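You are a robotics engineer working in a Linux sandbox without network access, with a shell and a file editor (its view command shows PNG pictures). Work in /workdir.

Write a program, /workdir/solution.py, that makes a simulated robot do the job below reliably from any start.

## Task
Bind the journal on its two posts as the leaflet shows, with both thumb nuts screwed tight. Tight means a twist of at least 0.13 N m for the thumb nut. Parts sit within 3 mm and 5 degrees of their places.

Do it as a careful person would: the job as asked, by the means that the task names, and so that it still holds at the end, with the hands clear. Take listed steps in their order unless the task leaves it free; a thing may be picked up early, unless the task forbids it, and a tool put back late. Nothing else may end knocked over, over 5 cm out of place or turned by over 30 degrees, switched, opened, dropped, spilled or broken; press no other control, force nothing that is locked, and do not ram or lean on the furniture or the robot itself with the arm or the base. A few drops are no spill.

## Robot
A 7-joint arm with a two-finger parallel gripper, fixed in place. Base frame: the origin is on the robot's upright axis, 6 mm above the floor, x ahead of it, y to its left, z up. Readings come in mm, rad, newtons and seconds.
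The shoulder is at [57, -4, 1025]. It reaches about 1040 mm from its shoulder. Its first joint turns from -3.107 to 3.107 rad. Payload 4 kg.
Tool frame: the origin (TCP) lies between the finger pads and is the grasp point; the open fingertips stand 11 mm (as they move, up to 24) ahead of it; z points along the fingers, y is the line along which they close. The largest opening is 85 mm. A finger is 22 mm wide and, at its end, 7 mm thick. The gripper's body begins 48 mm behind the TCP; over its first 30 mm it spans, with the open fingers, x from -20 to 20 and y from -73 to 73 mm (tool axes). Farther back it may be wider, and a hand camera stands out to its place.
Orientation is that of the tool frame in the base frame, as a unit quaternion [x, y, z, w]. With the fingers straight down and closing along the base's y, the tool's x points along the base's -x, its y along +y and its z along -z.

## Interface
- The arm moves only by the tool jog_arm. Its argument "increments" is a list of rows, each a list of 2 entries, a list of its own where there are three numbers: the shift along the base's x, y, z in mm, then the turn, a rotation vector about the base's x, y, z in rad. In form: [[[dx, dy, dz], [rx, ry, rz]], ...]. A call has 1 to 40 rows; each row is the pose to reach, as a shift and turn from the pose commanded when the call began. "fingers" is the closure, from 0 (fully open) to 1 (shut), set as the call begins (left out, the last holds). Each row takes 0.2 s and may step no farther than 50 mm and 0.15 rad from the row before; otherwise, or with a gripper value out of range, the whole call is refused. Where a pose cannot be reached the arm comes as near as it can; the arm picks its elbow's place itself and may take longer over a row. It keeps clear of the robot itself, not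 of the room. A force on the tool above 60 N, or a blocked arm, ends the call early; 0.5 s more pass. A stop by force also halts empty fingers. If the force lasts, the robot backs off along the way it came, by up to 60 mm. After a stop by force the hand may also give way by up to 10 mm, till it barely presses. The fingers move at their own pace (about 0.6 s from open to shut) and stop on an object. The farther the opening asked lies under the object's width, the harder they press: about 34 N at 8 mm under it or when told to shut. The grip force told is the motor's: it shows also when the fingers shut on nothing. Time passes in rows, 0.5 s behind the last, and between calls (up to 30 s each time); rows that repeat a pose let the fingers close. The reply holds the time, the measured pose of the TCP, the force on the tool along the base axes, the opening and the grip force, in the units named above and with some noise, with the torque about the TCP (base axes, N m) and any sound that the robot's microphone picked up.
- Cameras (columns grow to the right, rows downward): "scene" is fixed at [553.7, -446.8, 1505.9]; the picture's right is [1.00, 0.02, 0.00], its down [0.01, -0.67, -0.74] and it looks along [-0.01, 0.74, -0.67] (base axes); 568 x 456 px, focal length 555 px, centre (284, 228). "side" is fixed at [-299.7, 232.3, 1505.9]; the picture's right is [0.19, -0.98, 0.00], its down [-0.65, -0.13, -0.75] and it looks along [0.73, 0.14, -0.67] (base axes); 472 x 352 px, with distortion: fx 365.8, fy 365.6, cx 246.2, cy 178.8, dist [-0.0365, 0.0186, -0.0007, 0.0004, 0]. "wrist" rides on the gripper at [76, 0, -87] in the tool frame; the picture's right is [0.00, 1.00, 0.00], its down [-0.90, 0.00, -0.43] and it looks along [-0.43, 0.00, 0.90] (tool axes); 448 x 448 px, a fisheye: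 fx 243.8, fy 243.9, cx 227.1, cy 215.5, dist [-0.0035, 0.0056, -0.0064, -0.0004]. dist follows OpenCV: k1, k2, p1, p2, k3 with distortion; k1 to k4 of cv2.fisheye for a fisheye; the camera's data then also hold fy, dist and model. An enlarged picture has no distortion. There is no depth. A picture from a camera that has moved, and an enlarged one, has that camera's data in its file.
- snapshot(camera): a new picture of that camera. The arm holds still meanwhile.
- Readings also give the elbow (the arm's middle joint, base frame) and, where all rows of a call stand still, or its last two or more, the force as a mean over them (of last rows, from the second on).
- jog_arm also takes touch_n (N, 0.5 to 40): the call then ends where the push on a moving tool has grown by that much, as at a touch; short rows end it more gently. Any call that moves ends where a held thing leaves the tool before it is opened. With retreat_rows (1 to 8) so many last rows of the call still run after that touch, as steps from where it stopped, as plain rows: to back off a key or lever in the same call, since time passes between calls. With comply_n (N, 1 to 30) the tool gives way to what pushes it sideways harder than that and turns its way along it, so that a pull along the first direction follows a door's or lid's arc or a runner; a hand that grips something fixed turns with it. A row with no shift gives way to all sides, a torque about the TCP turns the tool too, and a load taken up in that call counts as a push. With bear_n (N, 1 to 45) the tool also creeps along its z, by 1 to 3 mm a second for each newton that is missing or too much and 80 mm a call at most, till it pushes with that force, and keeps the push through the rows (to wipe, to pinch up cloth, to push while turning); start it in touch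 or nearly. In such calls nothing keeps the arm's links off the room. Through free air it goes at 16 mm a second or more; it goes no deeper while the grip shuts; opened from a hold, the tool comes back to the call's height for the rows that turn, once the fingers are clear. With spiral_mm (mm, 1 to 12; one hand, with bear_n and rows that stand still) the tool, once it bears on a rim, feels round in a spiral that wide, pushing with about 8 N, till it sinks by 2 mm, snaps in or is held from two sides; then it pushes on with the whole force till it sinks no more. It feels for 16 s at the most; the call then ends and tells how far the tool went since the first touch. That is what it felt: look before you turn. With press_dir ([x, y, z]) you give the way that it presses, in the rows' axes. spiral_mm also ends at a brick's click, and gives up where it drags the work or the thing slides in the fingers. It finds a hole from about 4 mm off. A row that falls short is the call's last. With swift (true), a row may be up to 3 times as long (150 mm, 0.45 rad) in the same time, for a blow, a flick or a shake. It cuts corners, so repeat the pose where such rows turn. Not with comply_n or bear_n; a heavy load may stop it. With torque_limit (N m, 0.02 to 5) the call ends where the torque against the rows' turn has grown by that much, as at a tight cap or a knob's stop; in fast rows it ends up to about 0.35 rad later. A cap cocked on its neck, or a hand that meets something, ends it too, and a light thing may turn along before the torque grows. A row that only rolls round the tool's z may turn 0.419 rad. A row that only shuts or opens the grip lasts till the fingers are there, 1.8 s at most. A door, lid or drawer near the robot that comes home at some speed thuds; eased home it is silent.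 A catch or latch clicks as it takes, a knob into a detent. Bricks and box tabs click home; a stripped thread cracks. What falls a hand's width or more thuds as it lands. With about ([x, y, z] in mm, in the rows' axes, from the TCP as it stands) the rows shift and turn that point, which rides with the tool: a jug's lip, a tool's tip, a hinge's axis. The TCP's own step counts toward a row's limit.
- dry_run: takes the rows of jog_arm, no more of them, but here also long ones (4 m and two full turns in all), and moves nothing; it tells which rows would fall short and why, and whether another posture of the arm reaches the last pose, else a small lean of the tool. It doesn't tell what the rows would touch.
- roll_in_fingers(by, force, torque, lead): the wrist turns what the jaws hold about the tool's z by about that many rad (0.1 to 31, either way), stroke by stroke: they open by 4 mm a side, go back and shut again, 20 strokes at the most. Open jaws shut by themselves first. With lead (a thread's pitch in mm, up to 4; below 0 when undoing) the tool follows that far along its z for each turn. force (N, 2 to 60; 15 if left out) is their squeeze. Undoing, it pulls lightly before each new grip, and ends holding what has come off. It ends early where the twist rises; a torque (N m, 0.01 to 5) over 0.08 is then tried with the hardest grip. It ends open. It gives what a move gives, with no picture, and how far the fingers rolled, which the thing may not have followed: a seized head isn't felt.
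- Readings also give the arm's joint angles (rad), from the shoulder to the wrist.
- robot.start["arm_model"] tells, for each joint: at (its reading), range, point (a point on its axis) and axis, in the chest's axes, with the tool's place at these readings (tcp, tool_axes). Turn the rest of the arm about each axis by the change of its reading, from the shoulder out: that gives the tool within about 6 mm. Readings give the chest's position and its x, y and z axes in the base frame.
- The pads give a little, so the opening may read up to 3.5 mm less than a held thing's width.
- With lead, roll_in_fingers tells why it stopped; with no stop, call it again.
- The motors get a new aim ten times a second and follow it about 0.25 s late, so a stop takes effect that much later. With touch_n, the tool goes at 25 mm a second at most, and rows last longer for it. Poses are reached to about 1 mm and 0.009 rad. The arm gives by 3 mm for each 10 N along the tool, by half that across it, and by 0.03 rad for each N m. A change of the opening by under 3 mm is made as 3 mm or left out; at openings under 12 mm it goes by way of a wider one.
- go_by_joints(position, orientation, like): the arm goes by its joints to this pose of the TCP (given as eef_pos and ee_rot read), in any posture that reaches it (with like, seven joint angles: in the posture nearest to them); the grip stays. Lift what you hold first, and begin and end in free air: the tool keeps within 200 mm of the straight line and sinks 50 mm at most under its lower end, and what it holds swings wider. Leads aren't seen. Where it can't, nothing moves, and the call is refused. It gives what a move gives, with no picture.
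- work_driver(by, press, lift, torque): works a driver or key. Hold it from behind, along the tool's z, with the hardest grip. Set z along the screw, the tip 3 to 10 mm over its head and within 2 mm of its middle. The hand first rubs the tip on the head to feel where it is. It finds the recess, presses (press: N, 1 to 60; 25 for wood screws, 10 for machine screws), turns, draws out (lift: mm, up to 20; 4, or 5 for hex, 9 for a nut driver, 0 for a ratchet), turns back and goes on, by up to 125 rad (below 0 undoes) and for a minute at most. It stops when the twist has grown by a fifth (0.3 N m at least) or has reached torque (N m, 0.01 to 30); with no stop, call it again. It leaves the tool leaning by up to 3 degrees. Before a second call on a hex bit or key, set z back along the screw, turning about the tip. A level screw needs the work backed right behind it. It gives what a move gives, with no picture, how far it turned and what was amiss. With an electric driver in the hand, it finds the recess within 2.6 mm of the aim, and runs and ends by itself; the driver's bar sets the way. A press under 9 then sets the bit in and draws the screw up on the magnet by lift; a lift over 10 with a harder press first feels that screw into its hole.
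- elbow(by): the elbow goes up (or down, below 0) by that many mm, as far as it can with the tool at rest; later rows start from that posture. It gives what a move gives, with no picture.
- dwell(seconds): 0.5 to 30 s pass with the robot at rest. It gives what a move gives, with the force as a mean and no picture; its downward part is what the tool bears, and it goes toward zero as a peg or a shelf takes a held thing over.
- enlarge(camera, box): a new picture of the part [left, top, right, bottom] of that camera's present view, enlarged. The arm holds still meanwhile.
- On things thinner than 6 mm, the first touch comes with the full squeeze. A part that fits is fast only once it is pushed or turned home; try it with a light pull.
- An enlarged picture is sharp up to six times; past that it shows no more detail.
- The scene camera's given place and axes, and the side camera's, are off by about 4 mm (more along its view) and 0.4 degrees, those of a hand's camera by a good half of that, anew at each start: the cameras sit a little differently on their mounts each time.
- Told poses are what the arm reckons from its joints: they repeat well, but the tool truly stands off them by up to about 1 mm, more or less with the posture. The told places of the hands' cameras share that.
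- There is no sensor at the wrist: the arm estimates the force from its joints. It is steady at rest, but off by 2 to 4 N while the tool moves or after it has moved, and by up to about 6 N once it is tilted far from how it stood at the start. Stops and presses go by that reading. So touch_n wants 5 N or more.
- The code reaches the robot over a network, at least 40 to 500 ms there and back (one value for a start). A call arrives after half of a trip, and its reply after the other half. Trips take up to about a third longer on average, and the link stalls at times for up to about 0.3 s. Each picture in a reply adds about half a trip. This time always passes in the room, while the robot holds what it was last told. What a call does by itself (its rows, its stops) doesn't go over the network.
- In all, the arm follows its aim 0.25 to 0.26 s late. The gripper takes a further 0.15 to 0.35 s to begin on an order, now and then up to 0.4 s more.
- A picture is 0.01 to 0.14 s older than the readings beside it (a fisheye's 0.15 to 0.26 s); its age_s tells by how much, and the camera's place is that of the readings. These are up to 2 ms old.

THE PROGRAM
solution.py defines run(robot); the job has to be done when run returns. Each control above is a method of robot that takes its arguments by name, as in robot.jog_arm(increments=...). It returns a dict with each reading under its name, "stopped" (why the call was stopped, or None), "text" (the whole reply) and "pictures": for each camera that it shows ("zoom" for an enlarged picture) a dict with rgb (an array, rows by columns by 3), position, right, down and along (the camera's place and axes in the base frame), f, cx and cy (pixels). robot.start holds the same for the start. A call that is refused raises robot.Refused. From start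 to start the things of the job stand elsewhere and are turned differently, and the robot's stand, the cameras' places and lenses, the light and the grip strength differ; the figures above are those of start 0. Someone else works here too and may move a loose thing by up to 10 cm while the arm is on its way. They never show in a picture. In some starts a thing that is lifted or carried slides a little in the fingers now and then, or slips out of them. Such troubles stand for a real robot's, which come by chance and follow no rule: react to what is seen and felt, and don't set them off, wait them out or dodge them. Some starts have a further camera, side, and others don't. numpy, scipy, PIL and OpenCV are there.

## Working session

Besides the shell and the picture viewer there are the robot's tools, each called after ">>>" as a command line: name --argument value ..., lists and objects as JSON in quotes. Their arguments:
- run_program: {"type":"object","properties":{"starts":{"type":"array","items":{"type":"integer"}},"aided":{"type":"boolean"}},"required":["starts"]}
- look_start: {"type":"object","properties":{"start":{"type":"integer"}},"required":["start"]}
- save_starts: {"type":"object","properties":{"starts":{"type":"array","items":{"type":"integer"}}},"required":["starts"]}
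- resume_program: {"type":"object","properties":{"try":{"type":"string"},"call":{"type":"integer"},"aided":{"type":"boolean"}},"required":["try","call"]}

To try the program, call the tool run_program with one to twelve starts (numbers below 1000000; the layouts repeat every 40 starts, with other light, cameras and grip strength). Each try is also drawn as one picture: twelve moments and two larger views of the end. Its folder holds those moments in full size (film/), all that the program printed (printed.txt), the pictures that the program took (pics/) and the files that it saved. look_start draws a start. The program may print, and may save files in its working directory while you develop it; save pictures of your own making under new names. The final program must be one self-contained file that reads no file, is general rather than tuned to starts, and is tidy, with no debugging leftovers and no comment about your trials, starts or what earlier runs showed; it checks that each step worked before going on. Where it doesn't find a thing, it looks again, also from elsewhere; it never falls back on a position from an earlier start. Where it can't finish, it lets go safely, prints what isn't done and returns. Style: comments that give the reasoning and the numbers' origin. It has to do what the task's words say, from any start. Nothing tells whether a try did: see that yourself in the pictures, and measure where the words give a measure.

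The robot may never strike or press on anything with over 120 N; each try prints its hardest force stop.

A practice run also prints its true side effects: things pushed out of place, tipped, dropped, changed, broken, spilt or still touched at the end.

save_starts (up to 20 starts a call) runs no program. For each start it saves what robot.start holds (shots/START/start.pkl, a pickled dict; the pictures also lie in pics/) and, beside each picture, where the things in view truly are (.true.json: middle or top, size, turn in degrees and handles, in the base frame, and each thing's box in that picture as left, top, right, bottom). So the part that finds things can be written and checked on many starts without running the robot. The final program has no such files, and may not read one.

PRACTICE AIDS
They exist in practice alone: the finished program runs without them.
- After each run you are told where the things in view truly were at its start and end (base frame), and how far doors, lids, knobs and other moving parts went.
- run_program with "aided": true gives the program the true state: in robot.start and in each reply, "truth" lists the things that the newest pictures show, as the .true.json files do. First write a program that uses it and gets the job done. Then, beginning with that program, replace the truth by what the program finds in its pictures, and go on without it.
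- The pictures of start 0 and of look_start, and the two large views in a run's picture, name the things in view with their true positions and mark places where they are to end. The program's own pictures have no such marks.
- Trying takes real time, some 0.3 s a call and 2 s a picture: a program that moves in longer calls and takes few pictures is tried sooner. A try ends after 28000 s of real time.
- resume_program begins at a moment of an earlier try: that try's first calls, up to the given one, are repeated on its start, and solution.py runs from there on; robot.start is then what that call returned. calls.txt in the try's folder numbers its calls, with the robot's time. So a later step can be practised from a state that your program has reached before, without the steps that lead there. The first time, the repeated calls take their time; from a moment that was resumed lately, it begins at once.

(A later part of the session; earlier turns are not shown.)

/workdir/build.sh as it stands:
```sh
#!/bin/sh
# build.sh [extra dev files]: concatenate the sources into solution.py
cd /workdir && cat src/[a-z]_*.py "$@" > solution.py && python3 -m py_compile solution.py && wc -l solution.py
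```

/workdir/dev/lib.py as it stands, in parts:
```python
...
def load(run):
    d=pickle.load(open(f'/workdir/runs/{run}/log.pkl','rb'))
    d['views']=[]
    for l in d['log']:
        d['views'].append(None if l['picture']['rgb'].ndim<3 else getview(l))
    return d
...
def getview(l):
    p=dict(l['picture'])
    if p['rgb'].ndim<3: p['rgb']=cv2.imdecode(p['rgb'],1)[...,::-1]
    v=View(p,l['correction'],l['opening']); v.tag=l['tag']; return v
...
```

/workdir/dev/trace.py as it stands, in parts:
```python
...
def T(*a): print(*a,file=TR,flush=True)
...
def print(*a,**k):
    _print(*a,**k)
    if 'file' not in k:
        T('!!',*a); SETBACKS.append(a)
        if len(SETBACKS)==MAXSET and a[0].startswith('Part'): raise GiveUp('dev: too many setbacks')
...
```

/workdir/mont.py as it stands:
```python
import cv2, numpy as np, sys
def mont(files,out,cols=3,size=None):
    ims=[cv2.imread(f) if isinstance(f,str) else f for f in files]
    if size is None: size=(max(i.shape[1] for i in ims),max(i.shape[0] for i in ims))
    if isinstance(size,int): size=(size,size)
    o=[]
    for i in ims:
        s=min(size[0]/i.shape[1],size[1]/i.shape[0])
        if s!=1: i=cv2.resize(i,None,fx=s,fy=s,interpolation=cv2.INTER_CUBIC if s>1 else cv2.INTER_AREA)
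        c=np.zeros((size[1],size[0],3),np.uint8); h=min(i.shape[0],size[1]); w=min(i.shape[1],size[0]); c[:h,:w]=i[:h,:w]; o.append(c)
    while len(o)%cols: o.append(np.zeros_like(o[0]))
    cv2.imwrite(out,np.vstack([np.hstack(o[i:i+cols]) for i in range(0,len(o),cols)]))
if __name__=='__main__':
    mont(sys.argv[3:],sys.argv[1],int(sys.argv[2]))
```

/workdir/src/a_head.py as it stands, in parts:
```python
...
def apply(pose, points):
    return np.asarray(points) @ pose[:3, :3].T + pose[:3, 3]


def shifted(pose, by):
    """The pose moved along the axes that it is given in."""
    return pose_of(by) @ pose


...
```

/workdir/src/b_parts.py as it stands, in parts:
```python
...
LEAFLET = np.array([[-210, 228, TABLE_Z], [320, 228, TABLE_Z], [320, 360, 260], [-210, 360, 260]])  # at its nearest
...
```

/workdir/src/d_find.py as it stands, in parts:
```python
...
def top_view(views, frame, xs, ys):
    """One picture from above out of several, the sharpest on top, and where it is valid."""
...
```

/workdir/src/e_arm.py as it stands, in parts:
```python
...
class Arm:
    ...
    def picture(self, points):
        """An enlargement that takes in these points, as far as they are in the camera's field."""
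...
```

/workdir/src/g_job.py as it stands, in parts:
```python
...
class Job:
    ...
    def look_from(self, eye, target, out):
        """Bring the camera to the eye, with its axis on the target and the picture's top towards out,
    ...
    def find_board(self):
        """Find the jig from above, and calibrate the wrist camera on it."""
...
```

```bash
cd /workdir && cat dev/trace.py dev/e11.py; ls runs/028_start44; cat runs/028_start44/printed.txt | head -60; grep -n "" runs/028_start44/trace.txt | tail -70 | cut -c1-200
```

```text
# ---- development only: trace of the steps, and every view
import pickle as _pk, time as _tm, traceback as _tb
np.set_printoptions(precision=2,suppress=True,linewidth=200)
LOG=[]; STACK=[]; JOB=[None]; TR=open('trace.txt','w')
def T(*a): print(*a,file=TR,flush=True)
_print=print
def print(*a,**k):
    _print(*a,**k)
    if 'file' not in k:
        T('!!',*a); SETBACKS.append(a)
        if len(SETBACKS)==MAXSET and a[0].startswith('Part'): raise GiveUp('dev: too many setbacks')
SETBACKS=[]; MAXSET=6; MAXTIME=1800
_vi=View.__init__
def _init(self,picture,correction,opening):
    _vi(self,picture,correction,opening); self.n=len(LOG)
    p=dict(picture); p['rgb']=cv2.imencode('.jpg',p['rgb'][...,::-1],[1,95,cv2.IMWRITE_JPEG_SAMPLING_FACTOR,cv2.IMWRITE_JPEG_SAMPLING_FACTOR_444])[1]
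    LOG.append(dict(picture=p,correction=correction.copy(),opening=opening,tag='/'.join(STACK[-2:]),step=len(JOB[0].bound),fits=[],arm=JOB[0].arm.pose.copy(),load=JOB[0].load and (JOB[0].load.kind.name,JOB[0].load.width,JOB[0].load.held.copy())))
View.__init__=_init
def _b(pose):
    B=JOB[0].board
    if B is None or pose is None: return pose
    p=inverse(B)@pose; return '%s y%.0f t%.1f'%(p[:3,3].round(1),heading(p)/DEG,min(angle_between(p[:3,2],Z),angle_between(p[:3,2],-Z))/DEG)
def _h(l): return '%s sk%.1f'%(l.held[:3,3].round(2),angle_between(l.held[:3,2],-Z)/DEG) if l else None
_es=edge_support
SUP=[0]
def edge_support(view,model,pose,tolerance=0.3):
    r=_es(view,model,pose,tolerance)
    if len(model(apply(inverse(pose),view.eye)))>45 or model is tip_model: SUP[0]=r
    if hasattr(view,'n'): LOG[view.n]['fits'].append((edge_pixels(view,model,pose)[1].astype(np.float32),r))
    return r
_sr=search_ring
def search_ring(view,*a):
    r=_sr(view,*a)
    if r and r.evidence>5: LOG[view.n]['fits'].append((edge_pixels(view,ring_model(r.kind),r.pose)[1].astype(np.float32),r.evidence))
    return r
def _wrap(name,show=None):
    f=getattr(Job,name)
    def g(self,*a,**k):
        JOB[0]=self; STACK.append(name); t=_tm.process_time()
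        try: r=f(self,*a,**k)
        finally: STACK.pop()
        if show: T('%s[c%d v%d %.1fs]'%(name,CALLS[0],len(LOG)-1,_tm.process_time()-t),show(self,r,*a,**k))
        return r
    setattr(Job,name,g)
def _things(s,l=None): return '; '.join('%s %s e%.0f'%(t.kind.name.split()[-1 if isinstance(t.kind,Ring) else 0],_b(t.pose),t.evidence) for t in (s.loose if l is None else l))
for _n,_s in dict(
    find_board=lambda s,r:(s.board[:3,3],round(heading(s.board)/DEG,1),s.arm.correction[:3,3]),
    survey=lambda s,r,y,aim,thorough:'%s %d beads %d nuts: '%(thorough,sum(t.kind is BEAD for t in s.loose),sum(t.kind is NUT for t in s.loose))+_things(s),
    find_pages=None,find_rings=lambda s,r,*a:'hints '+_things(s,r),
    look_closely=lambda s,r,t:'%s %s e%.0f sup%.2f %s'%(t.kind.name,_b(t.pose),t.evidence,SUP[0],'' if r else 'NOT THERE'),
    plan_grasp=lambda s,r,*a:r and '%s held %s direct %s'%(_b(r.tool),_h(r.load),r.direct),
    take_stock=lambda s,r,*a:'%d beads %d nuts %d pages'%(sum(t.kind is BEAD for t in s.loose),sum(t.kind is NUT for t in s.loose),len(s.pages())),look_at_face=None,
    pick=lambda s,r,*a:'open %.1f q%s'%(s.arm.opening,s.arm.joints[[2,3,6]]),
    measure_load=lambda s,r:'%s sup%.2f part %s F%s'%(_h(s.load),SUP[0],_b(s.arm.pose@s.load.held),s.arm.force.round(1)),
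    find_tips=lambda s,r,p:'%s %s sup%.2f %s'%(r,apply(inverse(s.board),s.tips if p is None else s.tips[p])[...,:2].ravel(),SUP[0],'off %s'%s.hole_offsets(p).ravel() if 'pass_step' in STACK else ''),
    pass_step=None,
    plan_spot=lambda s,r,*a:_b(r),
    set_down=lambda s,r:_b(s.loose[-1].pose),
    find_on_posts=lambda s,r,*a:'%s sup%.2f'%(_b(r),SUP[0]),
    add=lambda s,r,k,p:'==== %d %s done at %.0f s, wall %.0f'%(len(s.bound),k.name,NOW[0],_tm.time()-T0),
    ).items(): _wrap(_n,_s)
CALLS=[0]; NOW=[0]; T0=_tm.time(); LATE=[]
class _Robot:
    def __init__(self,robot): self._r=robot; self.start=robot.start; self.Refused=robot.Refused
    def __getattr__(self,name):
        f=getattr(self._r,name)
        def g(**k):
            r=f(**k); CALLS[0]+=1
            if r.get('stopped') or 'bear_n' in k or name=='roll_in_fingers' or 'sound' in r['text']:
                keep=[l for l in r['text'].split('\n') if not l.startswith(('ee_rot','gripper_f','joint a','elbow','chest','joints allow','time_s'))]
                T('  call',CALLS[0],name,{a:b for a,b in k.items() if a!='increments'},' | '.join(keep).replace('the force on the tool changed by as much as was asked; the commanded pose now lies on the row\'s line, as far along as the tool got','TOUCH'))
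            NOW[0]=r.get('time_s',NOW[0])
            if NOW[0]>MAXTIME and not LATE: LATE.append(1); raise GiveUp('dev: time')
            return r
        return g
_run=run
def run(robot):
    _t0=_tm.time()
    try: _run(_Robot(robot))
    except Exception: T(_tb.format_exc()); _print(_tb.format_exc()[-600:])
    finally:
        j=JOB[0]; T('wall %.0f s'%(_tm.time()-_t0))
        _pk.dump(dict(log=LOG,B=j.board,correction=j.arm.correction),open('log.pkl','wb'))


# ---- experiment: the whole job, with parts let go on the way as a slip would
import random as _rnd
MAXTIME=3600; MAXSET=30
_lu=Job.line_up; DROPS=[]
def line_up(s,post):
    n=len(s.bound); r=_rnd.Random(int(s.board[0,3]*7)*100+n)
    if n not in DROPS and r.random()<(0.6 if post is None else 0.6 if n>15 else 0.25):
        DROPS.append(n)
        a,d=r.uniform(0,6.28),r.choice((r.uniform(0,4),r.uniform(5,90),r.uniform(5,40)))
        s.measure_load(); s.go(shifted(s.over_tips(post,HOVER+2),[d*np.cos(a),d*np.sin(a),0]),15)
        T('DROP at',_b(s.arm.pose@s.load.held)); s.let_go(); raise Setback('dev drop')
    return _lu(s,post)
Job.line_up=line_up
calls.txt
film
film.png
log.pkl
pics
printed.txt
solution.py
trace.txt
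Part 1: dev drop.
Part 3: dev drop.
Part 3: there is no room to grip the spacer bead.
Part 3: there is no room to grip the spacer bead.
Part 3: the spacer bead isn't in its place.
Part 3: the spacer bead isn't in its place.
Part 3: the spacer bead doesn't go on the posts.
Part 3: the spacer bead doesn't go on the posts.
Part 3: the posts' tips aren't to be seen.
Part 3: a move ended early (out of reach).
Part 3: a move ended early (out of reach).
Part 3: a move ended early (out of reach).
Part 3: a move ended early (out of reach).
Stopped, as the spacer bead couldn't be put on. Not done: spacer bead, brown page, spacer bead, spacer bead, yellow page, spacer bead, spacer bead, pink page, spacer bead, spacer bead, blue page, spacer bead, spacer bead, front cover, thumb nut, thumb nut.
280:find_on_posts[c1434 v1115 0.0s] None sup0.43
281:find_rings[c1460 v1140 7.4s] hints 
282:find_rings[c1482 v1161 8.3s] hints 
283:survey[c1483 v1161 32.1s] False 6 beads 2 nuts: pink [390.1 -99.4   1.2] y18 t14.0 e0; bead [104.9 -91.2   5. ] y-0 t0.1 e51; nut [184.6  31.7   5. ] y0 t0.1 e58; bead [223.6   2.7   5. ] y-0 t0.1
284:find_rings[c1517 v1194 19.7s] hints bead [-39.9  28.9  11. ] y-0 t0.2 e40; bead [-29.7  59.6  11.5] y120 t3.1 e12; nut [ 45.1 -57.9  17.8] y-0 t57.8 e13; bead [-340.7  142.9   12.4] y90 t42.7 e13
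285:find_rings[c1557 v1233 16.8s] hints 
286:look_closely[c1562 v1234 0.1s] spacer bead [-39.8  26.8  11. ] y-0 t0.1 e45 sup0.14 
287:look_closely[c1567 v1236 3.2s] thumb nut [ 45.1 -57.9  17.8] y-0 t57.8 e13 sup0.14 NOT THERE
288:look_closely[c1570 v1238 2.3s] spacer bead [-340.7  142.9   12.4] y90 t42.7 e13 sup0.14 NOT THERE
289:look_closely[c1573 v1240 3.4s] spacer bead [-29.7  59.6  11.5] y120 t3.1 e12 sup0.14 NOT THERE
290:survey[c1573 v1240 46.2s] True 7 beads 2 nuts: pink [390.1 -99.4   1.2] y18 t14.0 e0; bead [104.9 -91.2   5. ] y-0 t0.1 e51; nut [184.6  31.7   5. ] y0 t0.1 e58; bead [223.6   2.7   5. ] y-0 t0.1 
291:find_rings[c1608 v1274 18.2s] hints bead [ 46.5 -54.5  16.2] y-0 t59.0 e12; bead [-134.3  137.3    8.9] y92 t89.9 e12; bead [-189.9  132.    11.8] y2 t90.0 e14; nut [-332.5  134.6   13.4] y93 t89.
292:find_rings[c1637 v1302 16.3s] hints nut [-32.8  58.5  13.7] y-91 t89.9 e14
293:look_closely[c1640 v1304 1.2s] spacer bead [-189.9  132.    11.8] y2 t90.0 e14 sup0.14 NOT THERE
294:look_closely[c1643 v1306 1.2s] spacer bead [-189.9  132.    11.8] y2 t90.0 e14 sup0.14 NOT THERE
295:look_closely[c1646 v1308 3.2s] thumb nut [-32.8  58.5  13.7] y-91 t89.9 e14 sup0.14 NOT THERE
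296:look_closely[c1650 v1310 3.3s] thumb nut [-32.8  58.5  13.7] y-91 t89.9 e14 sup0.14 NOT THERE
297:look_closely[c1654 v1312 2.3s] thumb nut [-332.5  134.6   13.4] y93 t89.9 e12 sup0.14 NOT THERE
298:look_closely[c1658 v1314 2.2s] thumb nut [-332.5  134.6   13.4] y93 t89.9 e12 sup0.14 NOT THERE
299:look_closely[c1663 v1316 3.1s] spacer bead [ 46.5 -54.5  16.2] y-0 t59.0 e12 sup0.14 NOT THERE
300:look_closely[c1666 v1318 2.2s] spacer bead [-134.3  137.3    8.9] y92 t89.9 e12 sup0.14 NOT THERE
301:look_closely[c1670 v1320 2.2s] spacer bead [-134.3  137.3    8.9] y92 t89.9 e12 sup0.14 NOT THERE
302:survey[c1670 v1320 56.3s] True 7 beads 2 nuts: pink [390.1 -99.4   1.2] y18 t14.0 e0; bead [104.9 -91.2   5. ] y-0 t0.1 e51; nut [184.6  31.7   5. ] y0 t0.1 e58; bead [223.6   2.7   5. ] y-0 t0.1 
303:take_stock[c1670 v1320 134.7s] 7 beads 2 nuts 6 pages
304:plan_grasp[c1670 v1320 0.6s] None
305:plan_grasp[c1670 v1320 0.1s] [104.9 -91.2  25.9] y-135 t0.1 held [-0.   -0.   20.89] sk0.0 direct True
306:look_closely[c1673 v1321 0.1s] spacer bead [104.2 -90.8   5. ] y0 t0.2 e61 sup0.14 
307:plan_grasp[c1673 v1321 0.1s] [104.1 -90.9  25.9] y-135 t0.2 held [ 0.01  0.   20.89] sk0.0 direct True
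308:measure_load[c1678 v1322 0.0s] [ 0.66 -0.2  21.35] sk1.6 sup0.88 part [103.8 -91.4  34.9] y-0 t1.9 F[-0.1  1.3 -1. ]
309:pick[c1678 v1322 1.1s] open 17.5 q[0.15 1.59 2.69]
310:find_tips[c1680 v1323 0.0s] True [-37.12  39.49] sup0.83 
311:measure_load[c1681 v1324 0.0s] [ 0.26  0.06 21.03] sk0.7 sup0.86 part [-3.8 91.4 96.9] y15 t2.1 F[1.3 2.8 1. ]
312:measure_load[c1683 v1325 0.0s] [-0.09 -0.03 21.4 ] sk1.0 sup0.88 part [-37.5  38.8  90.2] y15 t0.5 F[0.4 1.8 1.3]
313:measure_load[c1685 v1326 0.0s] [-0.14 -0.06 20.95] sk1.0 sup0.90 part [-36.7  39.7  79.3] y15 t0.1 F[0.8 1.6 1.2]
314:  call 1686 jog_arm {'touch_n': 6} eef_pos: [506.7, 448.3, 848.3] | contact_force: [1.3, 2.7, 1.2] | moment: [-0.37, 0.23, -0.03] | opening: 17.5 | stopped in row 6: TOUCH
315:measure_load[c1687 v1327 0.1s] [ 0.58 -0.1  20.82] sk0.9 sup0.42 part [-37.7  39.1  75.3] y15 t0.1 F[1.3 2.7 1.2]
316:find_tips[c1688 v1328 0.0s] True [-37.45  39.42] sup0.70 off [ -0.89  -0.14 -10.  ]
317:  call 1689 jog_arm {'touch_n': 6} eef_pos: [508.0, 448.4, 849.1] | contact_force: [-0.9, 3.0, 0.8] | moment: [-0.42, -0.05, 0.01] | opening: 17.5 | stopped in row 7: TOUCH
318:measure_load[c1690 v1329 0.0s] [ 0.48 -0.24 21.02] sk1.0 sup0.86 part [-36.8  40.3  75.9] y15 t0.2 F[-0.9  3.   0.8]
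319:find_tips[c1691 v1330 0.0s] True [-37.05  39.85] sup0.66 off [  0.44   0.14 -10.  ]
320:  call 1692 jog_arm {'touch_n': 6} eef_pos: [508.3, 448.5, 849.4] | contact_force: [0.1, 1.2, 3.3] | moment: [-0.15, 0.07, 0.0] | opening: 17.5 | stopped in row 4: TOUCH
321:measure_load[c1693 v1331 0.0s] [ 0.39 -0.25 21.13] sk1.2 sup0.88 part [-36.6  40.7  76.1] y15 t0.2 F[0.1 1.2 3.3]
322:find_tips[c1694 v1332 0.0s] True [-37.12  40.03] sup0.56 off [  0.84   0.09 -10.  ]
323:measure_load[c1696 v1333 0.0s] [ 0.45  0.07 20.95] sk1.3 sup0.75 part [-37.6  39.9  71. ] y15 t0.3 F[0.1 1.2 1.6]
324:  call 1697 jog_arm {'touch_n': 8.0} eef_pos: [507.2, 448.5, 813.0] | contact_force: [-0.1, 0.9, 4.0] | moment: [-0.16, 0.05, 0.04] | opening: 17.5 | stopped in row 6: TOUCH
325:find_tips[c1700 v1334 0.0s] True [-37.32  39.38] sup0.97 
326:measure_load[c1701 v1335 0.0s] [ 0.41 -0.07 21.2 ] sk5.4 sup0.91 part [ -4.3 104.8  96.8] y15 t3.9 F[-0.1  1.7  0. ]
327:measure_load[c1703 v1336 0.0s] [ 0.42 -0.21 21.35] sk5.4 sup0.91 part [-37.   39.5  89.7] y15 t0.3 F[-0.9  1.   1. ]
328:measure_load[c1705 v1337 0.0s] [ 0.38 -0.07 21.31] sk5.5 sup0.91 part [-37.9  39.3  78.7] y15 t0.4 F[-0.4  2.9  1.2]
329:measure_load[c1707 v1338 0.0s] [ 0.19 -0.09 21.03] sk5.5 sup0.81 part [-37.   39.4  71.5] y15 t0.2 F[-1.   1.2  2.6]
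330:  call 1708 jog_arm {'touch_n': 8.0} eef_pos: [506.3, 447.3, 812.3] | contact_force: [1.3, 1.4, 1.1] | moment: [-0.18, 0.14, -0.03] | opening: 17.1 | stopped in row 7: TOUCH
331:find_tips[c1711 v1339 0.0s] False [-37.32  39.38] sup0.19 
332:!! Part 3: the posts' tips aren't to be seen.
333:measure_load[c1714 v1340 0.0s] [ 0.55 -0.09 20.73] sk7.8 sup0.77 part [  1.7 110.8 122.7] y15 t2.3 F[-0.4  3.6  0.2]
334:plan_spot[c1714 v1340 0.2s] [105.3 -89.5  27.4] y-133 t0.0
335:!! Part 3: a move ended early (out of reach).
336:measure_load[c1718 v1341 0.0s] [ 0.74  0.12 20.16] sk5.6 sup0.80 part [105.  -90.4  62.2] y3 t5.6 F[1.  0.3 2.1]
337:plan_spot[c1718 v1341 0.2s] [105.6 -89.5  26.5] y-133 t0.0
338:!! Part 3: a move ended early (out of reach).
339:measure_load[c1722 v1342 0.0s] [ 0.48 -0.22 19.82] sk6.2 sup0.77 part [105.  -89.5  61.1] y2 t6.2 F[-0.9  3.6  0. ]
340:plan_spot[c1722 v1342 0.2s] [105.2 -89.5  26.2] y-133 t0.0
341:!! Part 3: a move ended early (out of reach).
342:measure_load[c1726 v1343 0.0s] [ 0.12  0.15 18.93] sk6.4 sup0.77 part [105.4 -89.9  61.9] y2 t6.4 F[-2.3  2.3 -0.5]
343:plan_spot[c1726 v1343 0.2s] [105.2 -90.   25.9] y-133 t0.0
344:!! Part 3: a move ended early (out of reach).
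345:!! Stopped, as the spacer bead couldn't be put on. Not done: spacer bead, brown page, spacer bead, spacer bead, yellow page, spacer bead, spacer bead, pink page, spacer bead, spacer bead, blue pag
346:measure_load[c1730 v1344 0.0s] [ 0.52  0.11 18.67] sk7.4 sup0.77 part [104.8 -90.   62.9] y2 t7.4 F[-0.7  2.5  1.8]
347:plan_spot[c1730 v1344 0.2s] [105.4 -89.7  25.9] y-133 t0.0
348:  call 1732 jog_arm {'touch_n': 8.0} eef_pos: [509.6, 256.2, 813.8] | contact_force: [-0.3, 1.8, 2.1] | moment: [-0.3, -0.05, -0.05] | opening: 17.1 | stopped in row 2: TOUCH
349:wall 3820 s
```

```bash
cd /workdir && sed -n 1695,1735p runs/028_start44/calls.txt | cut -c1-220; python3 dev/lib.py 028_start44 1333,1334,1335,1336,1338,1339,1340,1341 4 330 2>&1 | tail -3; sed -n 1,60p dev/lib.py
```

```text
1695 2847.6 s jog_arm
1696 2848.1 s enlarge
1697 2851.1 s jog_arm
1698 2852.9 s jog_arm
1699 2854.8 s jog_arm
1700 2855.2 s enlarge
1701 2855.9 s enlarge
1702 2858.4 s jog_arm
1703 2858.8 s enlarge
1704 2861.2 s jog_arm
1705 2861.7 s enlarge
1706 2864.3 s jog_arm
1707 2864.8 s enlarge
1708 2867.9 s jog_arm
1709 2869.7 s jog_arm
1710 2871.6 s jog_arm
1711 2872.0 s enlarge
1712 2873.7 s jog_arm
1713 2875.0 s jog_arm
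1714 2875.5 s enlarge
1715 2878.6 s jog_arm
1716 2879.9 s jog_arm
1717 2881.4 s jog_arm
1718 2881.9 s enlarge
1719 2884.1 s jog_arm
1720 2885.4 s jog_arm
1721 2886.8 s jog_arm
1722 2887.3 s enlarge
1723 2889.2 s jog_arm
1724 2890.6 s jog_arm
1725 2892.1 s jog_arm
1726 2892.5 s enlarge
1727 2894.4 s jog_arm
1728 2895.7 s jog_arm
1729 2897.1 s jog_arm
1730 2897.6 s enlarge
1731 2899.4 s jog_arm
1732 2901.0 s jog_arm
1733 2903.0 s jog_arm
1734 2904.9 s jog_arm
import glob,pickle,sys,time
sys.path.insert(0,'/workdir')
import mont
for _f in sorted(glob.glob('/workdir/src/[a-z]_*.py')): exec(compile(open(_f).read(),_f,'exec'))
np.set_printoptions(precision=2,suppress=True,linewidth=220)
def load(run):
    d=pickle.load(open(f'/workdir/runs/{run}/log.pkl','rb'))
    d['views']=[]
    for l in d['log']:
        d['views'].append(None if l['picture']['rgb'].ndim<3 else getview(l))
    return d
def draw(v,items=(),scale=1,crop=None,text=None):
    im=cv2.resize(np.ascontiguousarray(v.rgb[...,::-1]).astype(np.uint8),None,fx=scale,fy=scale,interpolation=cv2.INTER_CUBIC)
    for k,(model,pose) in enumerate(items):
        _,px,_=edge_pixels(v,model,pose)
        for p in px: cv2.circle(im,tuple(np.round(((p+.5)*scale-.5)*16).astype(int)),12,[(0,255,0),(255,0,255),(255,255,0)][k%3],-1,cv2.LINE_AA,4)
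    if crop is not None:
        c=(v.project(crop[0])*scale).astype(int); r=int(crop[1]/v.pixel_size(crop[0])*scale)
        im=cv2.getRectSubPix(im,(2*r,2*r),(float(c[0]),float(c[1])))
        im=cv2.resize(im,(300,300),interpolation=cv2.INTER_CUBIC)
    if text: cv2.putText(im,text,(3,14),0,0.5,(255,255,255),1,cv2.LINE_AA)
    return im
import colorsys
def truth_pages(d):
    return {next(p for p in PAGES if p.name.split()[0]==t['name'].split()[0]):t for t in d['truth'] if 'bead' not in t['name']}

def getview(l):
    p=dict(l['picture'])
    if p['rgb'].ndim<3: p['rgb']=cv2.imdecode(p['rgb'],1)[...,::-1]
    v=View(p,l['correction'],l['opening']); v.tag=l['tag']; return v
def show(run,idx,out='/tmp/a.png',cols=5,size=300):
    d=load(run); ims=[]
    for i in idx:
        l=d['log'][i]; im=draw(getview(l),text='%d %s %s'%(i,l['tag'].split('/')[-1],' '.join('%.2f'%f[1] for f in l['fits'][:1])))
        fits=l['fits'] if 'ring' in l['tag'] else sorted([f for f in l['fits'] if len(f[0])>0.7*max(len(g[0]) for g in l['fits'])],key=lambda f:-f[1])[:1]
        for px,_ in fits:
            for p in px: cv2.circle(im,tuple(np.round(p*16).astype(int)),14,(0,255,0),-1,cv2.LINE_AA,4)
        ims.append(im)
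    mont.mont(ims,out,cols,size)
if __name__=='__main__':
    show(sys.argv[1],[i for a in sys.argv[2].split(',') for i in (range(int(a.split('-')[0]),int(a.split('-')[-1])+1))],cols=int(sys.argv[3]) if len(sys.argv)>3 else 5,size=int(sys.argv[4]) if len(sys.argv)>4 else 300)
```

View /tmp/a.png

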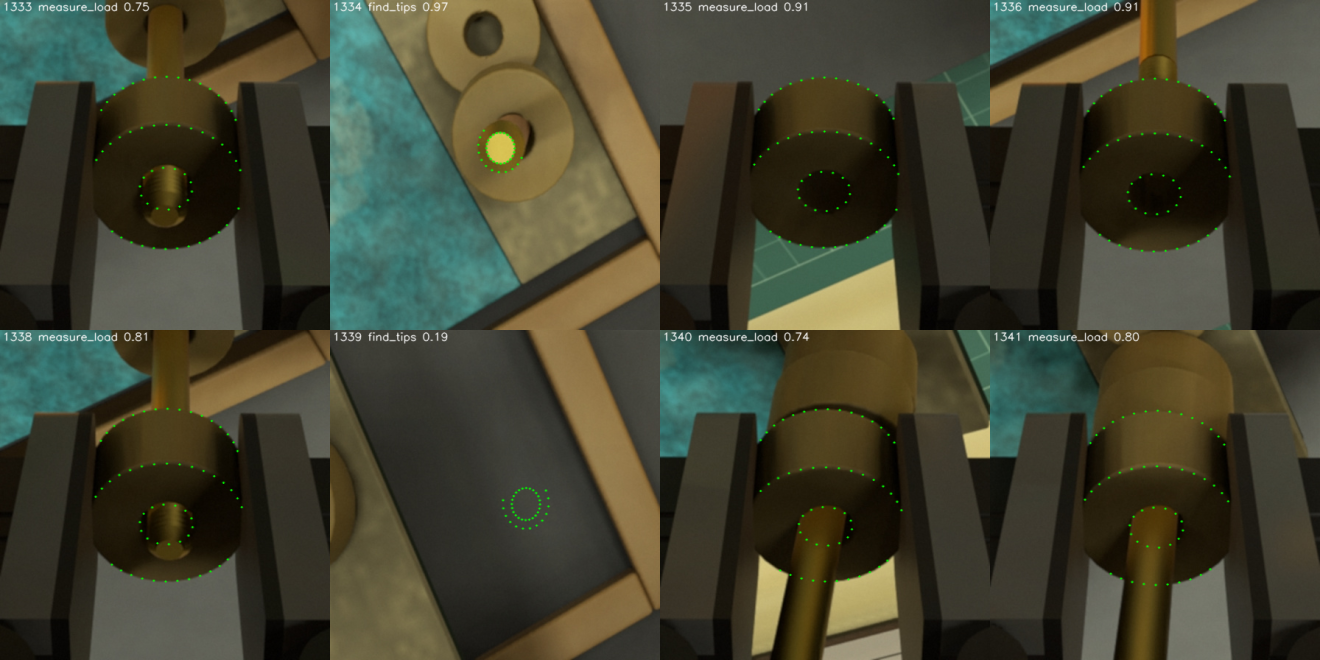

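```bash
cd /workdir && for d in runs/021_* runs/023_*; do echo "$d: $(grep -c Part $d/printed.txt) $(grep Part $d/printed.txt | cut -c1-70 | tr '\n' '|')"; done; cat dev/p1.py; python3 - <<'E'
import json,glob
for s in range(20):
    for f in glob.glob(f'/workdir/shots/{s}/pics/*scene*.true.json'):
        d=json.load(open(f)); d=d if isinstance(d,list) else d.get('things',d)
        print(s,[ (t['name'],t.get('middle',t.get('top')),t.get('size'),t.get('turn')) for t in d if 'leaf' in t['name'] or 'jig' in t['name']])
E
```

```text
runs/021_start0: 2 Part 9: the spacer bead isn't in the fingers as planned.|Part 15: the spacer bead can't be made out in the fingers.|
runs/021_start1: 0 
runs/021_start10: 0 
runs/021_start11: 1 Part 11: the spacer bead isn't in the fingers as planned.|
runs/021_start12: 2 Part 16: a move ended early (out of reach).|Part 17: the nut doesn't sit square on the post.|
runs/021_start13: 1 Part 4: a move ended early (stopped in row 3: the held thing left the |
runs/021_start16: 5 Part 1: a move ended early (stopped in row 7: the held thing left the |Part 5: the spacer bead isn't in the fingers as planned.|Part 12: a move ended early (stopped in row 5: the held thing left the|Part 16: a move ended early (stopped in row 4: the held thing left the|Part 18: a move ended early (stopped in row 6: the held thing left the|
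runs/021_start3: 2 Part 5: a move ended early (stopped in row 3: the held thing left the |Part 14: a move ended early (stopped in row 3: the held thing left the|
runs/021_start4: 1 Part 18: a move ended early (stopped in row 3: the held thing left the|
runs/021_start6: 3 Part 10: a move ended early (stopped in row 3: the held thing left the|Part 12: a move ended early (stopped in row 6: the held thing left the|Part 13: a move ended early (stopped in row 3: the held thing left the|
runs/023_start14: 3 Part 6: a move ended early (stopped in row 4: the held thing left the |Part 13: the blue page can't be lined up with the posts.|Part 17: a move ended early (stopped in row 5: the held thing left the|
runs/023_start15: 1 Part 13: a move ended early (stopped in row 5: the held thing left the|
runs/023_start17: 4 Part 1: the teal page isn't in the fingers as planned.|Part 3: a move ended early (stopped in row 3: the held thing left the |Part 9: a move ended early (stopped in row 5: the held thing left the |Part 18: a move ended early (stopped in row 5: the held thing left the|
runs/023_start18: 1 Part 13: a move ended early (stopped in row 6: the held thing left the|
runs/023_start19: 2 Part 1: a move ended early (out of reach).|Part 4: a move ended early (out of reach).|
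runs/023_start20: 1 Part 11: a move ended early (stopped in row 4: the held thing left the|
runs/023_start21: 1 Part 10: the pink page isn't where it was seen.|
runs/023_start22: 1 Part 1: the teal page isn't where it was seen.|
runs/023_start23: 2 Part 1: a move ended early (stopped in row 11: the held thing left the|Part 17: a move ended early (stopped in row 4: the held thing left the|
runs/023_start53: 0 
runs/023_start8: 0 
runs/023_start9: 0 
from dev.lib import *
import pickle
def job(start,run):
    class R: pass
    R.start=pickle.load(open(f'/workdir/shots/{start}/start.pkl','rb'))
    j=Job(R); j.board=pickle.load(open(f'/workdir/runs/{run}/log.pkl','rb'))['B']
    j.tips=apply(j.board,at_height(HOLES,POST_HEIGHT)); return j
if __name__=='__main__':
  for st,kind,p,n in ((5,NUT,[270.1,183.8,-13],17),(6,BEAD,[228.4,203.4,-13],14)):
    j=job(st,f'018_start{st}')
    for k,post in STEPS[:n]: j.bound.append(Thing(k,j.seat(k,post)))
    th=Thing(kind,j.board@pose_of(p)); j.loose=[th]
    print(np.linalg.norm((th.pose[:3,3]-j.arm.shoulder)[:2]), j.arm.upper_arm,j.arm.forearm,j.arm.hand)
    terrain=Terrain(j.board,j.bound,2.5); k=0
    for cost, axes, offset, width, middle, line in sorted(grasp_options(th), key=lambda option: option[0]):
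        tool = pose_of(middle - axes @ [offset, 0, fingertip_z(width) - 6], axes)
        if j.arm.posture(tool) is None: continue
        s=j.arm.strain(shifted(tool,Z*LOOK)); c=terrain.hand_clearance(tool,width)
        tool = shifted(tool, Z * max(0.0, GAP - c))
        if k<3 or (k<2000 and k%250==0): print(round(cost,1),s,round(c,1),pad_overlap(tool,width,middle,line),(inverse(j.board)@tool)[:3,2])
        k+=1
    try: print(j.plan_grasp(th,1,j.board)[2])
    except Setback as e: print(e)
0 []
1 []
2 []
3 []
4 []
5 []
6 []
7 []
8 []
9 []
10 []
11 []
12 []
13 []
14 []
15 []
16 []
17 []
18 []
19 []
```

```bash
cd /workdir && tail -30 runs/028_start48/trace.txt | cut -c1-260; ls runs/028_start48/film
```

```text
survey[c954 v536 23.0s] True 0 beads 0 nuts: 
find_rings[c973 v553 10.4s] hints bead [42.9 64.4 14.9] y-86 t89.9 e15; bead [-56.8  67.1  13. ] y0 t70.8 e19; nut [-57.6 -59.3  14.8] y-0 t70.6 e13
find_rings[c990 v569 9.8s] hints nut [-7.4 75.9 68.7] y-91 t89.9 e17
look_closely[c993 v571 7.0s] spacer bead [-56.8  67.1  13. ] y0 t70.8 e19 sup0.24 NOT THERE
look_closely[c996 v573 5.0s] thumb nut [-7.4 75.9 68.7] y-91 t89.9 e17 sup0.24 NOT THERE
look_closely[c1000 v575 2.2s] thumb nut [-7.4 75.9 68.7] y-91 t89.9 e17 sup0.24 NOT THERE
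look_closely[c1004 v577 4.3s] spacer bead [42.9 64.4 14.9] y-86 t89.9 e15 sup0.24 NOT THERE
look_closely[c1008 v579 8.6s] spacer bead [42.9 64.4 14.9] y-86 t89.9 e15 sup0.24 NOT THERE
look_closely[c1011 v581 1.2s] thumb nut [-37.2 -43.2  76. ] y0 t0.2 e56 sup0.24 
survey[c1011 v581 49.5s] True 0 beads 0 nuts: 
take_stock[c1011 v581 78.2s] 0 beads 0 nuts 6 pages
find_rings[c1023 v591 3.1s] hints 
find_rings[c1031 v598 2.1s] hints 
survey[c1032 v598 5.6s] False 0 beads 0 nuts: 
find_rings[c1054 v619 8.1s] hints nut [58.3 48.7 14.8] y-180 t71.0 e12; nut [-37.1 -79.8  17.8] y90 t62.7 e12
find_rings[c1079 v643 11.9s] hints bead [ 20.5 -80.   42.2] y90 t59.5 e18; nut [-11.8 -60.   14.8] y90 t61.1 e15
look_closely[c1085 v645 3.4s] spacer bead [ 20.5 -80.   42.2] y90 t59.5 e18 sup0.24 NOT THERE
look_closely[c1088 v647 1.4s] thumb nut [-36.9 -43.   76.2] y-180 t0.9 e40 sup0.24 
look_closely[c1090 v648 0.1s] thumb nut [-36.6 -43.2  76. ] y-0 t0.0 e58 sup0.24 
look_closely[c1094 v650 1.4s] thumb nut [58.3 48.7 14.8] y-180 t71.0 e12 sup0.24 NOT THERE
survey[c1094 v650 26.9s] True 0 beads 0 nuts: 
find_rings[c1113 v667 9.9s] hints nut [-7.2 76.1 68.7] y-91 t89.9 e19
find_rings[c1133 v686 11.2s] hints bead [ 2.1 77.  79.9] y-89 t89.9 e18; bead [-56.7  67.3  13. ] y-0 t70.5 e19
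look_closely[c1137 v688 6.1s] spacer bead [-56.7  67.3  13. ] y-0 t70.5 e19 sup0.24 NOT THERE
look_closely[c1141 v690 5.7s] thumb nut [-7.2 76.1 68.7] y-91 t89.9 e19 sup0.24 NOT THERE
look_closely[c1145 v692 2.3s] thumb nut [-7.2 76.1 68.7] y-91 t89.9 e19 sup0.24 NOT THERE
survey[c1145 v692 35.9s] True 0 beads 0 nuts: 
take_stock[c1145 v692 68.4s] 0 beads 0 nuts 6 pages
!! Stopped, as no thumb nut was found that can be gripped. Not done: thumb nut.
wall 4335 s
00_0s.png
01_54s.png
02_100s.png
03_158s.png
04_257s.png
05_398s.png
06_556s.png
07_726s.png
08_897s.png
09_1127s.png
10_1402s.png
11_1692s.png
```

```bash
cd /workdir && python3 - <<'E'
from dev.lib import *
d=load('028_start48'); B=d['B']
idx=[i for i,l in enumerate(d['log']) if l['tag'].endswith('survey') and i>580]
print(idx)
ims=[]
for group in (idx[8:12],idx[12:16],idx[16:20],idx[20:24]):
    vs=[getview(d['log'][i]) for i in group]
    xs,ys=np.arange(-330,420,0.7),np.arange(320,130,-0.7)
    im,cov=top_view(vs,shifted(B,Z*-18),xs,ys)
    im=np.ascontiguousarray((im*cov[...,None])[...,::-1].astype(np.uint8))
    for y in (160,200,228,260,300):
        r=int((320-y)/0.7); cv2.line(im,(0,r),(25,r),(0,255,0),1); cv2.putText(im,str(y),(27,r+4),0,0.4,(0,255,0),1)
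    ims.append(im)
cv2.imwrite('/tmp/a.png',np.vstack(ims))
E
```

```text
[582, 583, 584, 585, 592, 593, 594, 595, 599, 600, 601, 602, 620, 621, 622, 623, 651, 652, 653, 654, 668, 669, 670, 671]
```

View /tmp/a.png

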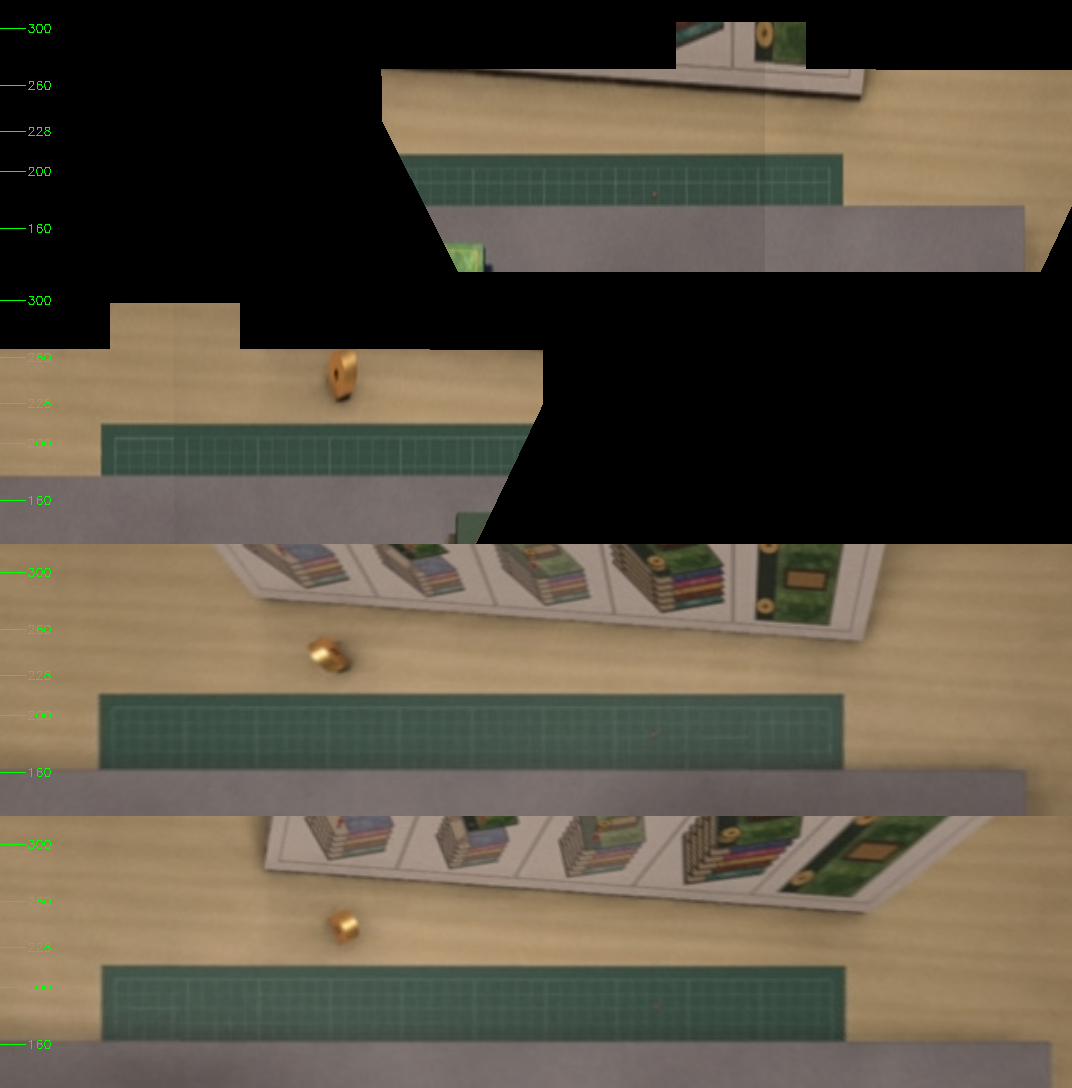

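View /workdir/runs/028_start48/film/11_1692s.png

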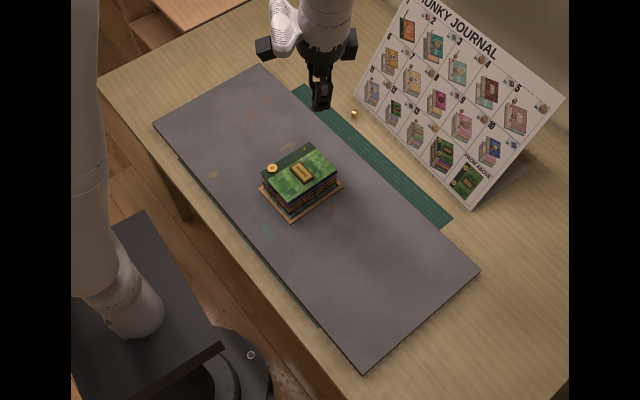

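```bash
cd /workdir && cat > dev/e12.py <<'E'


# ---- experiment: pictures of the leaflet from the survey's viewpoints
def _run(robot):
    j=Job(robot); JOB[0]=j; j.find_board()
    for y,aim in ((-135,-125),(-290,-90),(110,-70)):
        out=j.board[:3,1]*(-1 if aim>y+100 else 1)
        for x in (200,-200):
            try: j.look_from(apply(j.board,[x,y,420]),apply(j.board,[x,aim,0]),out)
            except Setback as e: T(e); continue
            STACK.append('leaf%d_%d'%(y,x)); j.arm.picture(apply(j.board,LEAFLET)); STACK.pop()
E
./build.sh dev/trace.py dev/e12.py
```

```text
1894 solution.py
```

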